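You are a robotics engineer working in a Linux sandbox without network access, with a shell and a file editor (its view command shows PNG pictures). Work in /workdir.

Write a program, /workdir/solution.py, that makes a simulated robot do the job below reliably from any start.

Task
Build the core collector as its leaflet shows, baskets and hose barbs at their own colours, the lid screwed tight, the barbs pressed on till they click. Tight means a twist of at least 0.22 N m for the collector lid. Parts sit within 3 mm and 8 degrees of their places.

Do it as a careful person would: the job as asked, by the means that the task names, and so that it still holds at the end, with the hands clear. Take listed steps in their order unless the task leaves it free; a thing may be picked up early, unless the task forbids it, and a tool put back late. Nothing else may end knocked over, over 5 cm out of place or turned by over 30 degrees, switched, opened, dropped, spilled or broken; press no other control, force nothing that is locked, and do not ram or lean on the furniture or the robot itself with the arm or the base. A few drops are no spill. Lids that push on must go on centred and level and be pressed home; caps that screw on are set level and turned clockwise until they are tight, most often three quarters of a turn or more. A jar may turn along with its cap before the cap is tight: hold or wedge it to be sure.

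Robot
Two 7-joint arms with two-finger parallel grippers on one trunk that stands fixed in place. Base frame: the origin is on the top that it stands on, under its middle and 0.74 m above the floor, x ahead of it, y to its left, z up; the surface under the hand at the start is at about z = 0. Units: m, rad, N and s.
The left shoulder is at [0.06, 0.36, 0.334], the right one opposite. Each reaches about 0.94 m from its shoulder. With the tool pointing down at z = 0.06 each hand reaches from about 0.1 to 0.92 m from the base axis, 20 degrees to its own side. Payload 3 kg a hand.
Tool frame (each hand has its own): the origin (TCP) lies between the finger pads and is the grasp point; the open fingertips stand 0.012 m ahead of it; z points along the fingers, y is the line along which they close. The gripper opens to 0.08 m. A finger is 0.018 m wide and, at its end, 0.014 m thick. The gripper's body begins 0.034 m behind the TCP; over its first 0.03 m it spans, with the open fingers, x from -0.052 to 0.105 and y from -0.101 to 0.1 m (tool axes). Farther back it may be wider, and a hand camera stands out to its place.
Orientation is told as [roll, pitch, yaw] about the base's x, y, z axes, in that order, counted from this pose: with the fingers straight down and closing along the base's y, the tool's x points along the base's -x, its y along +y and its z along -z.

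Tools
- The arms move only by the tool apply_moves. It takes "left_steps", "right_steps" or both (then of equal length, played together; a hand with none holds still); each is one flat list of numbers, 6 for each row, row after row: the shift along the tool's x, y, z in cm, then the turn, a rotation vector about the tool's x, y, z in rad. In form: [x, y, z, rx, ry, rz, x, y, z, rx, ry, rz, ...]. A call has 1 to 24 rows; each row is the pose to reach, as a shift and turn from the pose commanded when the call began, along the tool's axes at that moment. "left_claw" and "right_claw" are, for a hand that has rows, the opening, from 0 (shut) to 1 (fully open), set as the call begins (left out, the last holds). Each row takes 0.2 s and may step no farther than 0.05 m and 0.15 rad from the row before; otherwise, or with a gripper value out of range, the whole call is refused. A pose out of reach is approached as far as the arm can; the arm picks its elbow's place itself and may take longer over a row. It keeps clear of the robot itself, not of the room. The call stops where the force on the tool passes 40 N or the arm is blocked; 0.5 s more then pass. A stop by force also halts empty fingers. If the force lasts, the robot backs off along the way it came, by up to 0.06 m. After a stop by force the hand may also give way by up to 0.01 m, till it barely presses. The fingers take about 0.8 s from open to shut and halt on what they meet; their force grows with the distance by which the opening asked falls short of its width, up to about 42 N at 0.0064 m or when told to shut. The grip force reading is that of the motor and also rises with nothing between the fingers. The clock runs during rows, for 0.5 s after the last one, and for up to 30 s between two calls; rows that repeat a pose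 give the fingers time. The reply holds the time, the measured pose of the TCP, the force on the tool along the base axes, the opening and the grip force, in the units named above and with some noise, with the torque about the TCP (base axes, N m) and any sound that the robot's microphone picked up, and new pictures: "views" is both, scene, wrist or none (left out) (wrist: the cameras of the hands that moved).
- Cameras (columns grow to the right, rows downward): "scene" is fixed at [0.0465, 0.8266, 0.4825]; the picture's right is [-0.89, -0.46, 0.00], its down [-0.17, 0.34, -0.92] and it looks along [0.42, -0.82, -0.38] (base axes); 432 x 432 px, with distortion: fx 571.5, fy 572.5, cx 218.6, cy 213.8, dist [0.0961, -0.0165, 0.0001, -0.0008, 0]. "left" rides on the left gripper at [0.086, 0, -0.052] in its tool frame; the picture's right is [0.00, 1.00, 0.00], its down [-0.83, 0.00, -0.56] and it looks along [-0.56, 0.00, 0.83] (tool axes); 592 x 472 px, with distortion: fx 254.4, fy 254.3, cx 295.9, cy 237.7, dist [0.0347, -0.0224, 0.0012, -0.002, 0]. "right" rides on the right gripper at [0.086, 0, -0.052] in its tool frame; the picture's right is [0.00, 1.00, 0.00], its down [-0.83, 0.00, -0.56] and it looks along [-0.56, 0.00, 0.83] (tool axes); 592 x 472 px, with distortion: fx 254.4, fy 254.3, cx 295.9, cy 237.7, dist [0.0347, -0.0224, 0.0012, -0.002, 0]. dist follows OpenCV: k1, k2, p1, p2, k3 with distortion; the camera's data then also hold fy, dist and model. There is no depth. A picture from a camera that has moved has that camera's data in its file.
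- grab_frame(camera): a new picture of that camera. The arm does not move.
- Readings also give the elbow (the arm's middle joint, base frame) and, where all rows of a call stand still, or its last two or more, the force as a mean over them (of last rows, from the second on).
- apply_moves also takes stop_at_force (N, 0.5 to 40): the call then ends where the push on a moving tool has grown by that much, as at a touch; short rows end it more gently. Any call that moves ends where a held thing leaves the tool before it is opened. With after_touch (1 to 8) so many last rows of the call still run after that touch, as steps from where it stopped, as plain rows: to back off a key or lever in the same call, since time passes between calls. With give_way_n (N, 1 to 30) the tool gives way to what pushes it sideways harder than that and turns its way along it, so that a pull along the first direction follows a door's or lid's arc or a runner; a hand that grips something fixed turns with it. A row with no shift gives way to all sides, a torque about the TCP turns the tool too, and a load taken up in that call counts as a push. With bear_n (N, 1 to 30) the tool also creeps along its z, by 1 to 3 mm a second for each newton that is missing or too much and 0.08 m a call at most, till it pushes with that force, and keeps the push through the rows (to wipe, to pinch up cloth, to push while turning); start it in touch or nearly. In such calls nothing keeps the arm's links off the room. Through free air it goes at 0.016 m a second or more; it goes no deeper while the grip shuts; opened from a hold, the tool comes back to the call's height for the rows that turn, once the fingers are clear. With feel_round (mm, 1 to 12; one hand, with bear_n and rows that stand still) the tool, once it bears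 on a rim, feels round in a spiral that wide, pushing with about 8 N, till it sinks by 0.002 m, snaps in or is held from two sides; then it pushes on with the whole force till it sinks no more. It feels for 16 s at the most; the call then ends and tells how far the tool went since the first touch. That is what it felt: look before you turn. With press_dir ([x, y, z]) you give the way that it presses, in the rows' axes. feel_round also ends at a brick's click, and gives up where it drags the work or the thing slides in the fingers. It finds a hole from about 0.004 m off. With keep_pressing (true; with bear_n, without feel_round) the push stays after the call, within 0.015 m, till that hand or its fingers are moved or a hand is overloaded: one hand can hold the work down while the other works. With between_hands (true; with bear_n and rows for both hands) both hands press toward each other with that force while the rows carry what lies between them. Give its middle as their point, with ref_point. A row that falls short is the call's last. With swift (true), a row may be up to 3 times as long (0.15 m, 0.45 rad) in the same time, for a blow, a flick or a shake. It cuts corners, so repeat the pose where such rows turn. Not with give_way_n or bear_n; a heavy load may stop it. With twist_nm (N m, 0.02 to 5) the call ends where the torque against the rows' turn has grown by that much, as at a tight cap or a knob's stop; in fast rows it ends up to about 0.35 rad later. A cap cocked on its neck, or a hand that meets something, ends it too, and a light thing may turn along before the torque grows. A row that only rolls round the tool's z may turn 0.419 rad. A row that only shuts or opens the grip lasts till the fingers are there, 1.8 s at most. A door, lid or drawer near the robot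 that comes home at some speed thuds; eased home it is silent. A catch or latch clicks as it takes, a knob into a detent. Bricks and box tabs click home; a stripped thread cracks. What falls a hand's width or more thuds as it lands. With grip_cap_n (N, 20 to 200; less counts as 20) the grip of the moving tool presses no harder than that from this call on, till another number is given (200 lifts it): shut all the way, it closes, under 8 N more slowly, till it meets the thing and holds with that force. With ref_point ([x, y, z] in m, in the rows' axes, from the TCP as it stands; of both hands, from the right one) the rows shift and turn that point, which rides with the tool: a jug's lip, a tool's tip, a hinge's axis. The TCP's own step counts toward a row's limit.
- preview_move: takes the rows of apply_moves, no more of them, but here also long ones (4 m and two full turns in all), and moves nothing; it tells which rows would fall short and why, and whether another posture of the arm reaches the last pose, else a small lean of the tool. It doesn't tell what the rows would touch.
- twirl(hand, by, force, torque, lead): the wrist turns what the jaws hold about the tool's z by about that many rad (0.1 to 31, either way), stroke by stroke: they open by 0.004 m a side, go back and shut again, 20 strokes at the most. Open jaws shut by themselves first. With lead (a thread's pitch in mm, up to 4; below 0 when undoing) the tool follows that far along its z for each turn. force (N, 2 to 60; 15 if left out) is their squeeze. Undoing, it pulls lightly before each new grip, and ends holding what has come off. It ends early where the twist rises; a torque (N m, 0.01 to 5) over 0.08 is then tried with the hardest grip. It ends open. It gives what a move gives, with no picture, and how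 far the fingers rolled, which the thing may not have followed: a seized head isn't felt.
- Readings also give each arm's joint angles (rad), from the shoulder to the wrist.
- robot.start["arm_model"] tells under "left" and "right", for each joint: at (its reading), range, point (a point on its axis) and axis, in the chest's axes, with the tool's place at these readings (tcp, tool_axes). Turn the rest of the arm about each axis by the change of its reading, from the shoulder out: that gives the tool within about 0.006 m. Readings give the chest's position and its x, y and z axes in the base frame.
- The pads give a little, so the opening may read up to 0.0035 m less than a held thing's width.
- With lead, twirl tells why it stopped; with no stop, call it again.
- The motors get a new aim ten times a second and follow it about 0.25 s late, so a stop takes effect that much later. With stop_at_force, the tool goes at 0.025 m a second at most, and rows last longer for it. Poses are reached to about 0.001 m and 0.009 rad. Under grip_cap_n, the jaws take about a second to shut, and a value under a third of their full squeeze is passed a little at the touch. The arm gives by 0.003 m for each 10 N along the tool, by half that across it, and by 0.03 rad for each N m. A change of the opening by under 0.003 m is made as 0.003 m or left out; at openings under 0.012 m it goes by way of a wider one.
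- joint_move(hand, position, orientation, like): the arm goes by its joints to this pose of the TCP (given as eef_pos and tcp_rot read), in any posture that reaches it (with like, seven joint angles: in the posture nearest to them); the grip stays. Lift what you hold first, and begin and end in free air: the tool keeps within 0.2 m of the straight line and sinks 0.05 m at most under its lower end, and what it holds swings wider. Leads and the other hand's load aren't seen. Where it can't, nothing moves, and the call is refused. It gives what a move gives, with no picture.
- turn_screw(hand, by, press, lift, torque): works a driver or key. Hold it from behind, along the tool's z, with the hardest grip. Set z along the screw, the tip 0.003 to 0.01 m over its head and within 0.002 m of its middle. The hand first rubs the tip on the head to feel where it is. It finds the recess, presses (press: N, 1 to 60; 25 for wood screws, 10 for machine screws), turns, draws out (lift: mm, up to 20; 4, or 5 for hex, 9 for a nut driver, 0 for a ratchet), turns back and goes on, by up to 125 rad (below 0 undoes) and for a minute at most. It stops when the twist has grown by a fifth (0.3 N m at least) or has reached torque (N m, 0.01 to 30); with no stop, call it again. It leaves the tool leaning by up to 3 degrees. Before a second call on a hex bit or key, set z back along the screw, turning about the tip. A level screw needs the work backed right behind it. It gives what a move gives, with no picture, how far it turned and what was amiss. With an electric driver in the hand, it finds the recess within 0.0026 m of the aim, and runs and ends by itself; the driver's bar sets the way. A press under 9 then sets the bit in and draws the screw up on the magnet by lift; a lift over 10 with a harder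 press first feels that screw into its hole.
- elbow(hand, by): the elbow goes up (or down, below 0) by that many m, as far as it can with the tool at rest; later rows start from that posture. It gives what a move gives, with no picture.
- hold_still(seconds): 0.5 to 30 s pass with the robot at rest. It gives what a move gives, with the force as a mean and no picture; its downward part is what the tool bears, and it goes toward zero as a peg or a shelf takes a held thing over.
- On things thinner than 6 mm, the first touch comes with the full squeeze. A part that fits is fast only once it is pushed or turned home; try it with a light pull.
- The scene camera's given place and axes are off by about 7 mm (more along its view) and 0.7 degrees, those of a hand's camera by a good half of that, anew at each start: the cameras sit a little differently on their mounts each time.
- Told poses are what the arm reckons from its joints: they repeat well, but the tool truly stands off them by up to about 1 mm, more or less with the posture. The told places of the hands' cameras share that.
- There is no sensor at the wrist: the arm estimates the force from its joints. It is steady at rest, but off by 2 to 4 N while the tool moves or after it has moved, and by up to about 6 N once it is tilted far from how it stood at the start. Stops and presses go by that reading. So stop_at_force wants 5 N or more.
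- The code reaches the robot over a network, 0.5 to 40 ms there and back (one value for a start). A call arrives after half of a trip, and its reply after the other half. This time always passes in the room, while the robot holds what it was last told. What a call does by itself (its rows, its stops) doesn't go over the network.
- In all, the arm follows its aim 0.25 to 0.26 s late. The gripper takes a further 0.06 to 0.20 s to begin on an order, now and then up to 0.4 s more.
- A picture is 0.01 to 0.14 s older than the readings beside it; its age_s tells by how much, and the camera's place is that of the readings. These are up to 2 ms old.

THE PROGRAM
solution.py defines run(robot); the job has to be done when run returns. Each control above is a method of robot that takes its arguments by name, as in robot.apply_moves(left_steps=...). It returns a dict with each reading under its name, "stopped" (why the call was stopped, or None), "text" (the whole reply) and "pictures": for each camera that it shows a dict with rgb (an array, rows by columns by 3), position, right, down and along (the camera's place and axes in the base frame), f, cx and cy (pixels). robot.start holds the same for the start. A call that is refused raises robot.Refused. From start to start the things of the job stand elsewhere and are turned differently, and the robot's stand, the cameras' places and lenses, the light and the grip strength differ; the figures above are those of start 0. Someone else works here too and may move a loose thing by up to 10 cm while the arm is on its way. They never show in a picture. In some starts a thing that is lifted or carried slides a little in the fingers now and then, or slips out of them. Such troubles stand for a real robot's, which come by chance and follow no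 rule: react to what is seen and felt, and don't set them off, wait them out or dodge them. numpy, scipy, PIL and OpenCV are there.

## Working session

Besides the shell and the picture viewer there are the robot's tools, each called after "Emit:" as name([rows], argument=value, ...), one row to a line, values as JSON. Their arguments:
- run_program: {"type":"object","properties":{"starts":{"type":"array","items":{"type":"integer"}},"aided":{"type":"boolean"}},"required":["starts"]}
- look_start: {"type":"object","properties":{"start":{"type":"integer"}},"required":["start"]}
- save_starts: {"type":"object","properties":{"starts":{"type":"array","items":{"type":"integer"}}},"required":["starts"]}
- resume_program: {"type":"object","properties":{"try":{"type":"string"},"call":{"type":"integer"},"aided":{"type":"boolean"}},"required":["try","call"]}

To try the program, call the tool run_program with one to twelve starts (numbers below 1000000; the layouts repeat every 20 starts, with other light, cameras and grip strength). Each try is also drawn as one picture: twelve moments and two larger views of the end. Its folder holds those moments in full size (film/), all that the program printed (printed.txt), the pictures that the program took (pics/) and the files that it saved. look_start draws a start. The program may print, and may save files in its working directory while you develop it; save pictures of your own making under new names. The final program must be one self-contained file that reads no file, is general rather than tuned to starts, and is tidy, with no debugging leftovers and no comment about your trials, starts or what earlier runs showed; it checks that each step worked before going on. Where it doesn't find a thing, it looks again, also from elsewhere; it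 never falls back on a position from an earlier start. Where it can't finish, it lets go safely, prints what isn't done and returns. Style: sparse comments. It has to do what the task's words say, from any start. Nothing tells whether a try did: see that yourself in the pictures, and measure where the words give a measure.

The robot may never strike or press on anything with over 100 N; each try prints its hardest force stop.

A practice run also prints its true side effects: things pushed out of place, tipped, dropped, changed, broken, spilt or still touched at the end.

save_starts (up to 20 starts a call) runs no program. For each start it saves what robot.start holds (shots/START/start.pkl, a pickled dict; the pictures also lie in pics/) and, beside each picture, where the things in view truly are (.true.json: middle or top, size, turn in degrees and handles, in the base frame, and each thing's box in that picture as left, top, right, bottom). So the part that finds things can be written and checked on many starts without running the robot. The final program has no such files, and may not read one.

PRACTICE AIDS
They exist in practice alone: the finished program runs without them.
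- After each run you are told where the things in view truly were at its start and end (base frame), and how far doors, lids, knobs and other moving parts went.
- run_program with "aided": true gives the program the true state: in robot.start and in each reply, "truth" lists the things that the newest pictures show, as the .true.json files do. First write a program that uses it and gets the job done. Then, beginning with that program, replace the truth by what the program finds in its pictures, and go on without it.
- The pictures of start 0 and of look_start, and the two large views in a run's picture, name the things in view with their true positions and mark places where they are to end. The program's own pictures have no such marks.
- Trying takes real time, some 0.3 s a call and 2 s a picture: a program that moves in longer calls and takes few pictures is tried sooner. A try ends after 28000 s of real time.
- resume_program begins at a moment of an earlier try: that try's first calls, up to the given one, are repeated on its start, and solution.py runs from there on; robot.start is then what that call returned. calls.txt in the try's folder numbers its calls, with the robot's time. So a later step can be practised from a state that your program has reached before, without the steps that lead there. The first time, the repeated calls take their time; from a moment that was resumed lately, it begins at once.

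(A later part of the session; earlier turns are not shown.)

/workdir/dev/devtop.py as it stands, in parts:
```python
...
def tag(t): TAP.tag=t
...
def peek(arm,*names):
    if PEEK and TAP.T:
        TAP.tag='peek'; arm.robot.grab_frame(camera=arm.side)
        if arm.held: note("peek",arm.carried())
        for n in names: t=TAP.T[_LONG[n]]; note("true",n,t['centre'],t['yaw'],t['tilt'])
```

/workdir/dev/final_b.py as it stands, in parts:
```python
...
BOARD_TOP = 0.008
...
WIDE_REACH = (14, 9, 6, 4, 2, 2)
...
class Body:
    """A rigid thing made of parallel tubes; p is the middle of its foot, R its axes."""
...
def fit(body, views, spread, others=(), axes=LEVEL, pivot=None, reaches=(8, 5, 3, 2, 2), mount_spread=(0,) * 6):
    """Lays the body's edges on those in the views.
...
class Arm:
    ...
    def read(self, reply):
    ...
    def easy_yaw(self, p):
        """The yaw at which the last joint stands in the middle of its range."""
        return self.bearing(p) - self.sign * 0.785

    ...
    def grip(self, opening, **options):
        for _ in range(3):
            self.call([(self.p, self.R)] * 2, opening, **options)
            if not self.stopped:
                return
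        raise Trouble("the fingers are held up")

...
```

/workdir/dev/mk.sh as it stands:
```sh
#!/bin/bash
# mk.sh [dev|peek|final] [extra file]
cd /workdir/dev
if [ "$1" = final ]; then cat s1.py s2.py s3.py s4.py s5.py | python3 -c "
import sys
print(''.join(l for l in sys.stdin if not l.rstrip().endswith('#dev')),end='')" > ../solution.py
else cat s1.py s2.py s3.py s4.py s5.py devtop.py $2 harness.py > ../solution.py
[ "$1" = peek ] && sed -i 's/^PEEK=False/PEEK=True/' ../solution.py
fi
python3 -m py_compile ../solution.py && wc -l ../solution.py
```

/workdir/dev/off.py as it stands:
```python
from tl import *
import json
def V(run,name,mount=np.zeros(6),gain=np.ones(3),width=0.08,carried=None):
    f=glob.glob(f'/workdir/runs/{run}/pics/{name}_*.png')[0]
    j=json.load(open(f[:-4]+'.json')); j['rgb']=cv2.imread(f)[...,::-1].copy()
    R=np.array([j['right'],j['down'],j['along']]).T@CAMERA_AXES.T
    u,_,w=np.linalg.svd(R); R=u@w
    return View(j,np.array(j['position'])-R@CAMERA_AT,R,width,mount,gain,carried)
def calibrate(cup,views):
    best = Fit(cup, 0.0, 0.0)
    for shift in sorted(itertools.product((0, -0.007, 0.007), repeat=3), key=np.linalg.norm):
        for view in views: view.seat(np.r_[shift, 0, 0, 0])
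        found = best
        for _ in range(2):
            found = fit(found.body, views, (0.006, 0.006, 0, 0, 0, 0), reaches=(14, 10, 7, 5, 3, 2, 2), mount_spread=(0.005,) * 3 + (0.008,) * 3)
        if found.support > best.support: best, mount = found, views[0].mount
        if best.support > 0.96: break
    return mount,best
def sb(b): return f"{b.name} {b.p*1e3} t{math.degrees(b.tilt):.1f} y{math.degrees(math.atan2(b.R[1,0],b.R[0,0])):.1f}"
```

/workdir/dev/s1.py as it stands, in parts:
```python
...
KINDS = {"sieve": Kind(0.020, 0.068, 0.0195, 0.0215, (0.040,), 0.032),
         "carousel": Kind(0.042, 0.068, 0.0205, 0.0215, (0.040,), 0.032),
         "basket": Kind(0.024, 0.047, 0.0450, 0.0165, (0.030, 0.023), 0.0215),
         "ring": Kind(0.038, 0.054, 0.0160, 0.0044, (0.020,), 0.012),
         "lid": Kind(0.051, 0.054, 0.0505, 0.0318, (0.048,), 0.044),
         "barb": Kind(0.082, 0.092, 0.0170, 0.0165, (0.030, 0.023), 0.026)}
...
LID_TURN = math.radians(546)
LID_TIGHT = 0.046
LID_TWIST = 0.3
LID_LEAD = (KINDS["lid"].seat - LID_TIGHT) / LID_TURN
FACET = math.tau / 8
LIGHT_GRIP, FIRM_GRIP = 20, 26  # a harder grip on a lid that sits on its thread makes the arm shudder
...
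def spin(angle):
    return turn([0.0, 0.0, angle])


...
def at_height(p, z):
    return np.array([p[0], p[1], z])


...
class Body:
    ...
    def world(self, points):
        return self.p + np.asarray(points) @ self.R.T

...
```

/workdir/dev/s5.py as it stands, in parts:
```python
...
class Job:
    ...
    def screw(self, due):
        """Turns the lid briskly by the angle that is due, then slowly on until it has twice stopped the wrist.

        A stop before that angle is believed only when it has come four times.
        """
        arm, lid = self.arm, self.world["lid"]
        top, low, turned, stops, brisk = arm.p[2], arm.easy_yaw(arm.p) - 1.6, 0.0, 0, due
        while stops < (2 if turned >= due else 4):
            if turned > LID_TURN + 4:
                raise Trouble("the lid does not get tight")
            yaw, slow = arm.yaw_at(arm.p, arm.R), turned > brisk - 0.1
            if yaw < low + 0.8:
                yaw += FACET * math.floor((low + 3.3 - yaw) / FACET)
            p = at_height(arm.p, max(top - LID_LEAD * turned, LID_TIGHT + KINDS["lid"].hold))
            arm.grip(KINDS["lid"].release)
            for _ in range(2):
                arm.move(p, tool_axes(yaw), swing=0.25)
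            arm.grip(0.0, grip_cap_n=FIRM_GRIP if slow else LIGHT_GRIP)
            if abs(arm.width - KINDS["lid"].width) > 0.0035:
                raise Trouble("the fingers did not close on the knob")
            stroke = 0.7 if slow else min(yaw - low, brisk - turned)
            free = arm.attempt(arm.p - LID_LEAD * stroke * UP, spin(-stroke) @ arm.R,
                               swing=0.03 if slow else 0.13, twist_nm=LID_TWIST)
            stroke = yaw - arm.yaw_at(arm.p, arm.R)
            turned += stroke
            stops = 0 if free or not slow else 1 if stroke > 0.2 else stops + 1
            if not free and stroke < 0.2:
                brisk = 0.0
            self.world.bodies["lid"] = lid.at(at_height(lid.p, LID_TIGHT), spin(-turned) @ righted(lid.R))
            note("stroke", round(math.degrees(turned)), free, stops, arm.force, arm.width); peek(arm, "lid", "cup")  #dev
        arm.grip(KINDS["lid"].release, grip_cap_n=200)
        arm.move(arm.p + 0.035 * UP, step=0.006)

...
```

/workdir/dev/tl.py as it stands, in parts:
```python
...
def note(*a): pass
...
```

View /workdir/v/a.png

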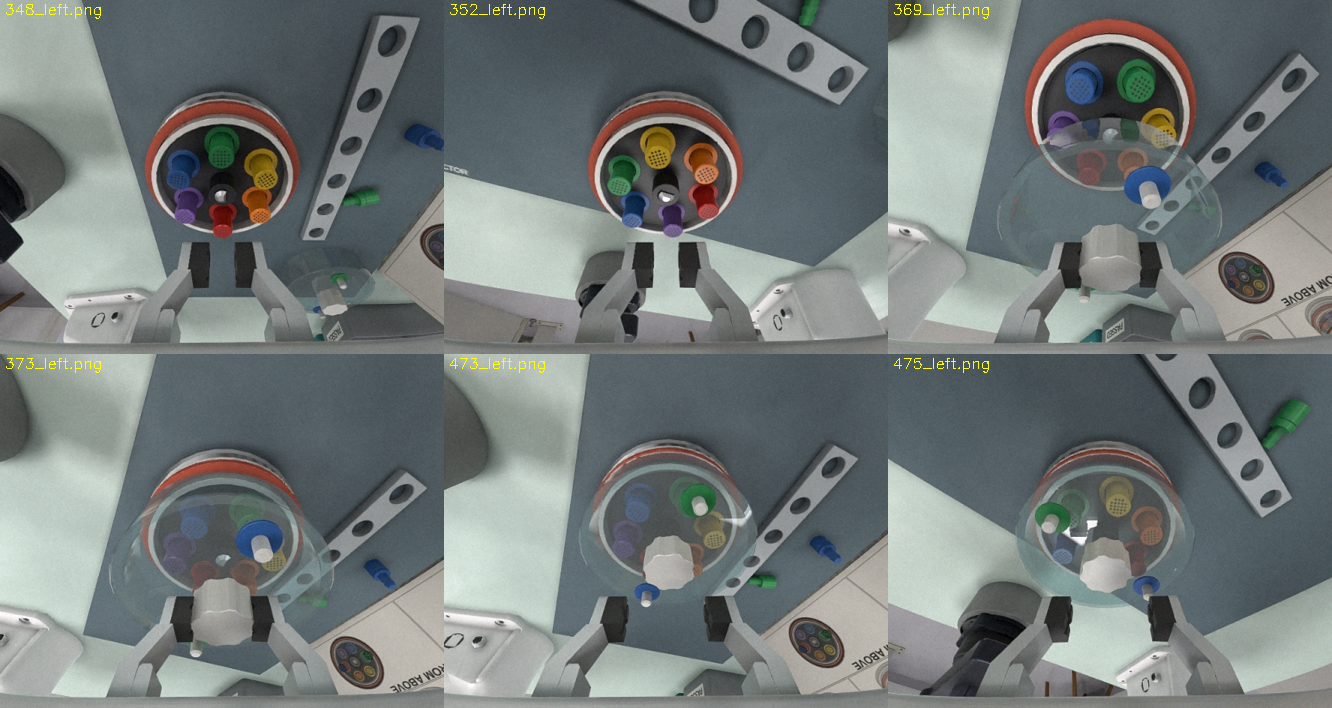

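```bash
cd /workdir/dev; ls ../runs/044_start21167/pics | grep png | head -14 | tr '\n' ' '; cat > t50.py <<'EOF'
from off import *
run='044_start21167'
ids=[f.split('/')[-1][:3] for f in sorted(glob.glob(f'/workdir/runs/{run}/pics/*_left.png'))]
mount,best=calibrate(Body('cup',(0.22,0,BOARD_TOP)),[V(run,i) for i in ids[2:6]])
print(sb(best.body),best.support)
for group,b in ((('348','352'),Body('ring',(0.22,0,0.038))),(('473','475'),Body('lid',(0.22,0.002,0.046)))):
    f=fit(b,[V(run,i,mount,width=0.044) for i in group],(0.005,0.005,0,0,0,0.05*(b.kind=='lid')),reaches=WIDE_REACH)
    print(group,sb(f.body),round(f.support,2))
EOF
python3 t50.py
```

```text
000_left.png 000_right.png 000_scene.png 003_left.png 004_right.png 010_left.png 012_left.png 015_left.png 017_left.png 027_right.png 030_right.png 032_right.png 035_right.png 040_right.png cup [221.18   0.03   8.  ] t0.0 y0.0 0.9857482185273159
('348', '352') ring [221.4    0.89  38.  ] t0.0 y0.0 0.55
('473', '475') lid [221.51   4.62  46.  ] t0.0 y-0.8 0.67
```

```bash
cd /workdir/dev; mkdir -p bak5; cp s[1-5].py bak5/; python3 - <<'EOF'
s=open('s5.py').read()
def sub(a,b):
    global s
    assert s.count(a)==1,a
    s=s.replace(a,b)
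sub("top, low, turned, stops, brisk = arm.p[2], arm.easy_yaw(arm.p) - 1.6, 0.0, 0, due","axis, low, turned, stops, brisk = arm.p, arm.easy_yaw(arm.p) - 1.6, 0.0, 0, due")
sub("""            p = at_height(arm.p, max(top - LID_LEAD * turned, LID_TIGHT + KINDS["lid"].hold))
""","""            p = at_height(np.clip(arm.p, axis - LID_DRIFT, axis + LID_DRIFT),
                          max(axis[2] - LID_LEAD * turned, LID_TIGHT + KINDS["lid"].hold))
""")
sub("""            if not free and stroke < 0.2:
                brisk = 0.0
""","""            if free or stroke < 0.2:
                brisk = due if free else 0.0
""")
open('s5.py','w').write(s)
s=open('s1.py').read()
sub("LID_TWIST = 0.3\n","LID_TWIST = 0.3\nLID_DRIFT = 0.001  # how far the hand may follow the knob sideways\n")
open('s1.py','w').write(s)
EOF
cat > x6.py <<'EOF'

def run(robot):
    global LID_DRIFT
    LID_DRIFT = DRIFT
    job = Job(robot); arm = job.arm = job.arms[0]
    job.world.bodies['lid'] = Body('lid', at_height(arm.p, 0.051), spin(math.pi))
    def st(t):
        robot.grab_frame(camera='left'); T = robot.T
        print(t, arm.p, 'lid', T['collector lid']['centre'], T['collector lid']['yaw'], 'cup', T['collector cup']['centre'], T['collector cup']['yaw'])
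    st('before')
    arm.grip(0.0, grip_cap_n=20)
    job.screw(0.0)
    st('after')
    print([l.split('stroke ')[1].split(' 0.03')[0] for l in robot.lines if '# stroke' in l])
DRIFT = 0.05
EOF
./mk.sh dev x6.py
```

```text
1637 ../solution.py
```

Emit:
resume_program(try="044_start21167", call=336, aided=true)

```text
start 21167: the program ran to its end; ended at 647 s after 80 calls; force stops 0; side effects: none; picture: runs/046_start21167/film.png
truly, at the start (base frame, m): basket carousel middle [0.364, 0.286, 0.02], turned 26.0 degrees; red core basket middle [0.34, -0.02, 0.031], turned -90.0 degrees; orange core basket middle [0.356, 0.17, 0.031], turned -157.0 degrees; yellow core basket middle [0.272, -0.113, 0.031], turned 127.0 degrees; green core basket middle [0.34, 0.06, 0.031], turned -90.0 degrees; blue core basket middle [0.34, -0.06, 0.031], turned -90.0 degrees; purple core basket middle [0.34, 0.02, 0.031], turned -90.0 degrees; seal ring middle [0.215, -0.205, 0.012], turned -90.0 degrees; collector lid middle [0.375, -0.205, 0.035], turned -90.0 degrees; vacuum hose barb middle [0.4, 0.03, 0.025], turned -90.0 degrees; probe hose barb middle [0.372, -0.046, 0.017], turned -163.0 degrees; yellow sorting bin middle [0.55, 0.395, 0.028], turned -90.0 degrees; grey sorting bin middle [0.55, -0.395, 0.028], turned -90.0 degrees; core collector leaflet middle [0.57, 0.0, 0.133], turned -90.0 degrees; blue sorting bin middle [0.55, 0.55, 0.028], turned -90.0 degrees; teal sorting bin middle [0.55, -0.55, 0.028], turned -90.0 degrees
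truly, at the end (base frame, m): basket carousel middle [0.22, 0.003, 0.054], turned -90.0 degrees; red core basket middle [0.22, -0.033, 0.047], turned -90.0 degrees; orange core basket middle [0.251, -0.015, 0.047], turned -127.0 degrees; yellow core basket middle [0.251, 0.021, 0.047], turned 127.0 degrees; green core basket middle [0.22, 0.039, 0.047], turned -90.0 degrees; blue core basket middle [0.189, 0.021, 0.047], turned -105.0 degrees; purple core basket middle [0.189, -0.015, 0.047], turned -46.0 degrees; seal ring middle [0.22, 0.003, 0.042], turned -135.0 degrees; collector lid middle [0.22, 0.003, 0.073], turned -93.0 degrees; vacuum hose barb middle [0.4, 0.03, 0.025], turned -90.0 degrees; probe hose barb middle [0.371, -0.044, 0.016], turned 108.0 degrees; collector cup middle [0.22, 0.003, 0.038], turned -90.0 degrees; core collector board middle [0.295, 0.0, 0.009], turned -90.0 degrees; core collector leaflet middle [0.57, 0.0, 0.133], turned -90.0 degrees; teal sorting bin middle [0.55, -0.55, 0.028], turned -90.0 degrees
before [0.2201 0.0006 0.1011] lid [0.22, 0.0, 0.078] 96.0 cup [0.22, 0.0, 0.038] -90.0
after [0.2197 0.003  0.1318] lid [0.22, 0.003, 0.073] -93.0 cup [0.22, 0.003, 0.038] -90.0
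['40 True 0 [3.4,0.3,1.4]', '80 True 0 [2.7,-0.8,1.9]', '120 True 0 [0.4,-1.5,1.2]', '160 True 0 [-2.0,13.1,18.3]', '200 True 0 [3.0,-0.4,-0.5]', '240 True 0 [-0.3,0.6,1.1]', '281 True 0 [-1.8,2.1,4.7]', '321 True 0 [-1.6,10.6,12.3]', '361 True 0 [0.6,4.0,2.0]', '401 True 0 [0.5,1.1,2.7]', '442 True 0 [1.1,5.3,0.7]', '482 True 0 [0.1,-0.7,1.3]', '521 True 0 [0.2,-1.4,0.6]', '549 False 1 [0.3,-0.3,0.8]', '549 False 2 [0.1,-0.6,1.3]']
```

```bash
cd /workdir/dev; sed -i 's/^DRIFT = 0.05/DRIFT = 0.001/' x6.py; ./mk.sh dev x6.py
```

```text
1637 ../solution.py
```

Emit:
resume_program(try="044_start21167", call=336, aided=true)

```text
start 21167: the program ran to its end; ended at 662 s after 85 calls; force stops 0; side effects: none; picture: runs/047_start21167/film.png
truly, at the start (base frame, m): basket carousel middle [0.364, 0.286, 0.02], turned 26.0 degrees; red core basket middle [0.34, -0.02, 0.031], turned -90.0 degrees; orange core basket middle [0.356, 0.17, 0.031], turned -157.0 degrees; yellow core basket middle [0.272, -0.113, 0.031], turned 127.0 degrees; green core basket middle [0.34, 0.06, 0.031], turned -90.0 degrees; blue core basket middle [0.34, -0.06, 0.031], turned -90.0 degrees; purple core basket middle [0.34, 0.02, 0.031], turned -90.0 degrees; seal ring middle [0.215, -0.205, 0.012], turned -90.0 degrees; collector lid middle [0.375, -0.205, 0.035], turned -90.0 degrees; vacuum hose barb middle [0.4, 0.03, 0.025], turned -90.0 degrees; probe hose barb middle [0.372, -0.046, 0.017], turned -163.0 degrees; yellow sorting bin middle [0.55, 0.395, 0.028], turned -90.0 degrees; grey sorting bin middle [0.55, -0.395, 0.028], turned -90.0 degrees; core collector leaflet middle [0.57, 0.0, 0.133], turned -90.0 degrees; blue sorting bin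 middle [0.55, 0.55, 0.028], turned -90.0 degrees; teal sorting bin middle [0.55, -0.55, 0.028], turned -90.0 degrees
truly, at the end (base frame, m): basket carousel middle [0.221, 0.003, 0.054], turned -90.0 degrees; red core basket middle [0.22, -0.034, 0.047], turned -91.0 degrees; orange core basket middle [0.251, -0.016, 0.047], turned -128.0 degrees; yellow core basket middle [0.252, 0.02, 0.047], turned 127.0 degrees; green core basket middle [0.221, 0.039, 0.047], turned -91.0 degrees; blue core basket middle [0.189, 0.021, 0.047], turned -105.0 degrees; purple core basket middle [0.189, -0.015, 0.047], turned -46.0 degrees; seal ring middle [0.22, 0.003, 0.042], turned -136.0 degrees; collector lid middle [0.22, 0.003, 0.073], turned -92.0 degrees; vacuum hose barb middle [0.4, 0.03, 0.025], turned -90.0 degrees; probe hose barb middle [0.372, -0.044, 0.016], turned 108.0 degrees; collector cup middle [0.22, 0.003, 0.038], turned -91.0 degrees; core collector board middle [0.295, 0.0, 0.009], turned -90.0 degrees; core collector leaflet middle [0.57, 0.0, 0.133], turned -90.0 degrees; teal sorting bin middle [0.55, -0.55, 0.028], turned -90.0 degrees
before [0.2201 0.0006 0.1011] lid [0.22, 0.0, 0.078] 96.0 cup [0.22, 0.0, 0.038] -90.0
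after [0.2209 0.0018 0.1318] lid [0.22, 0.003, 0.073] -92.0 cup [0.22, 0.003, 0.038] -91.0
['40 True 0 [3.0,3.2,0.9]', '80 True 0 [-1.5,5.2,12.0]', '120 True 0 [1.1,-2.3,0.0]', '161 True 0 [-1.8,2.5,3.4]', '201 True 0 [-5.0,10.5,12.6]', '241 True 0 [-1.3,3.1,1.6]', '281 True 0 [0.6,-1.1,-0.1]', '321 True 0 [0.0,10.3,10.2]', '362 True 0 [-3.2,4.7,1.7]', '382 False 1 [-0.3,2.7,0.7]', '422 True 0 [5.4,3.1,-0.3]', '462 True 0 [-2.5,4.4,8.2]', '503 True 0 [-4.7,-0.4,-1.0]', '543 True 0 [1.4,3.4,2.1]', '548 False 1 [0.0,0.3,0.0]', '549 False 2 [-0.7,-0.3,0.8]']
```

```bash
cd /workdir/dev; cp bak5/s1.py bak5/s5.py .; python3 - <<'EOF'
s=open('s5.py').read()
a="""            if not free and stroke < 0.2:
                brisk = 0.0
"""
assert s.count(a)==1
s=s.replace(a,"""            if free or stroke < 0.2:
                brisk = due if free else 0.0
""")
open('s5.py','w').write(s)
EOF
cat > x6.py <<'EOF'

def run(robot):
    job = Job(robot); arm = job.arm = job.arms[0]
    job.world.bodies['lid'] = Body('lid', at_height(arm.p, 0.051), spin(math.pi))
    def st(t):
        robot.grab_frame(camera='left'); T = robot.T
        print(t, arm.p, 'lid', T['collector lid']['centre'], T['collector lid']['yaw'], 'cup', T['collector cup']['centre'], T['collector cup']['yaw'])
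    st('before')
    real, first = arm.attempt, [True]
    def attempt(p, R=None, **k):
        if 'twist_nm' in k and first:
            first.pop(); real(arm.p, spin(-0.1) @ arm.R); return False
        return real(p, R, **k)
    arm.attempt = attempt
    arm.grip(0.0, grip_cap_n=20)
    job.screw(LID_TURN - 0.4)
    st('after')
    print([l.split('stroke ')[1].split(' 0.03')[0] for l in robot.lines if '# stroke' in l])
EOF
./mk.sh dev x6.py
```

```text
1638 ../solution.py
```

Emit:
resume_program(try="044_start21167", call=336, aided=true)

```text
start 21167: the program ran to its end; ended at 566 s after 47 calls; force stops 0; side effects: none; picture: runs/048_start21167/film.png
truly, at the start (base frame, m): basket carousel middle [0.364, 0.286, 0.02], turned 26.0 degrees; red core basket middle [0.34, -0.02, 0.031], turned -90.0 degrees; orange core basket middle [0.356, 0.17, 0.031], turned -157.0 degrees; yellow core basket middle [0.272, -0.113, 0.031], turned 127.0 degrees; green core basket middle [0.34, 0.06, 0.031], turned -90.0 degrees; blue core basket middle [0.34, -0.06, 0.031], turned -90.0 degrees; purple core basket middle [0.34, 0.02, 0.031], turned -90.0 degrees; seal ring middle [0.215, -0.205, 0.012], turned -90.0 degrees; collector lid middle [0.375, -0.205, 0.035], turned -90.0 degrees; vacuum hose barb middle [0.4, 0.03, 0.025], turned -90.0 degrees; probe hose barb middle [0.372, -0.046, 0.017], turned -163.0 degrees; yellow sorting bin middle [0.55, 0.395, 0.028], turned -90.0 degrees; grey sorting bin middle [0.55, -0.395, 0.028], turned -90.0 degrees; core collector leaflet middle [0.57, 0.0, 0.133], turned -90.0 degrees; blue sorting bin middle [0.55, 0.55, 0.028], turned -90.0 degrees; teal sorting bin middle [0.55, -0.55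, 0.028], turned -90.0 degrees
truly, at the end (base frame, m): basket carousel middle [0.22, 0.002, 0.054], turned -90.0 degrees; red core basket middle [0.22, -0.035, 0.047], turned -90.0 degrees; orange core basket middle [0.251, -0.016, 0.047], turned -127.0 degrees; yellow core basket middle [0.251, 0.019, 0.047], turned 128.0 degrees; green core basket middle [0.219, 0.038, 0.047], turned -90.0 degrees; blue core basket middle [0.188, 0.019, 0.047], turned -105.0 degrees; purple core basket middle [0.189, -0.017, 0.047], turned -45.0 degrees; seal ring middle [0.22, 0.001, 0.042], turned -135.0 degrees; collector lid middle [0.22, 0.001, 0.073], turned -93.0 degrees; vacuum hose barb middle [0.4, 0.03, 0.025], turned -90.0 degrees; probe hose barb middle [0.372, -0.044, 0.016], turned 108.0 degrees; collector cup middle [0.22, 0.001, 0.038], turned -90.0 degrees; core collector board middle [0.295, 0.0, 0.009], turned -90.0 degrees; core collector leaflet middle [0.57, 0.0, 0.133], turned -90.0 degrees; teal sorting bin middle [0.55, -0.55, 0.028], turned -90.0 degrees
before [0.2201 0.0006 0.1011] lid [0.22, 0.0, 0.078] 96.0 cup [0.22, 0.0, 0.038] -90.0
after [0.2198 0.0014 0.1308] lid [0.22, 0.001, 0.073] -93.0 cup [0.22, 0.001, 0.038] -90.0
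['6 False 0 [0.4,-2.1,1.2]', '46 True 0 [0.8,3.3,0.3]', '141 True 0 [0.5,-1.1,-0.2]', '321 True 0 [4.1,0.1,1.0]', '502 True 0 [-3.6,-0.3,1.6]', '523 True 0 [1.6,0.3,0.3]', '550 False 1 [0.2,-0.1,-0.1]', '550 False 2 [-0.1,-0.1,2.1]']
```

```bash
cd /workdir/dev; ./mk.sh final; diff final_b.py ../solution.py; cp ../solution.py final_c.py; awk 'length>120' ../solution.py | wc -l; grep -c "#dev\|note(\|peek(\|tag(\|pickle\|truth" ../solution.py; grep -n "#" ../solution.py
```

```text
1523 ../solution.py
1378,1379c1378,1379
<             if not free and stroke < 0.2:
<                 brisk = 0.0
---
>             if free or stroke < 0.2:
>                 brisk = due if free else 0.0
0
0
26:# Middle hue, half width (degrees) and least saturation.
29:# Carousel holes in the leaflet's order, in degrees from the flat of its hub.
38:BLEED = 0.4  # pixels by which a colour may seem to spread past its edge
41:# Heights of a part's foot where it is home and where it first meets the collector; how far over its foot it is
42:# gripped; its width in the grip; the openings to take it and to let it go.
57:LIGHT_GRIP, FIRM_GRIP = 20, 26  # a harder grip on a lid that sits on its thread makes the arm shudder
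58:KEY_PLAY = 0.15  # from where the carousel just drops over the flat of the pin to the middle of its play
117:# A tube along the part's z. Its edges to look for: "side" outline, "bore" inner rim, "hollow" clear opening.
573:        self.flat = 0.0  # the way that the flat of the cup's pin faces
881:            # With the upper arm rolled over, the elbow can't swing clear of the other arm.
908:# The tool's pose in the frame of the part that it grips; extra is the width beyond that of the part's usual grip.
984:                # Screwing wants turn left in the wrist, and an arm that is not folded up.
1063:# Shifts to try where a part does not go in at once, and turns to find the flat of the pin for the carousel.
1160:            # A leaning hand that swings round may meet an arm's base; then it turns with the fingers down.
```

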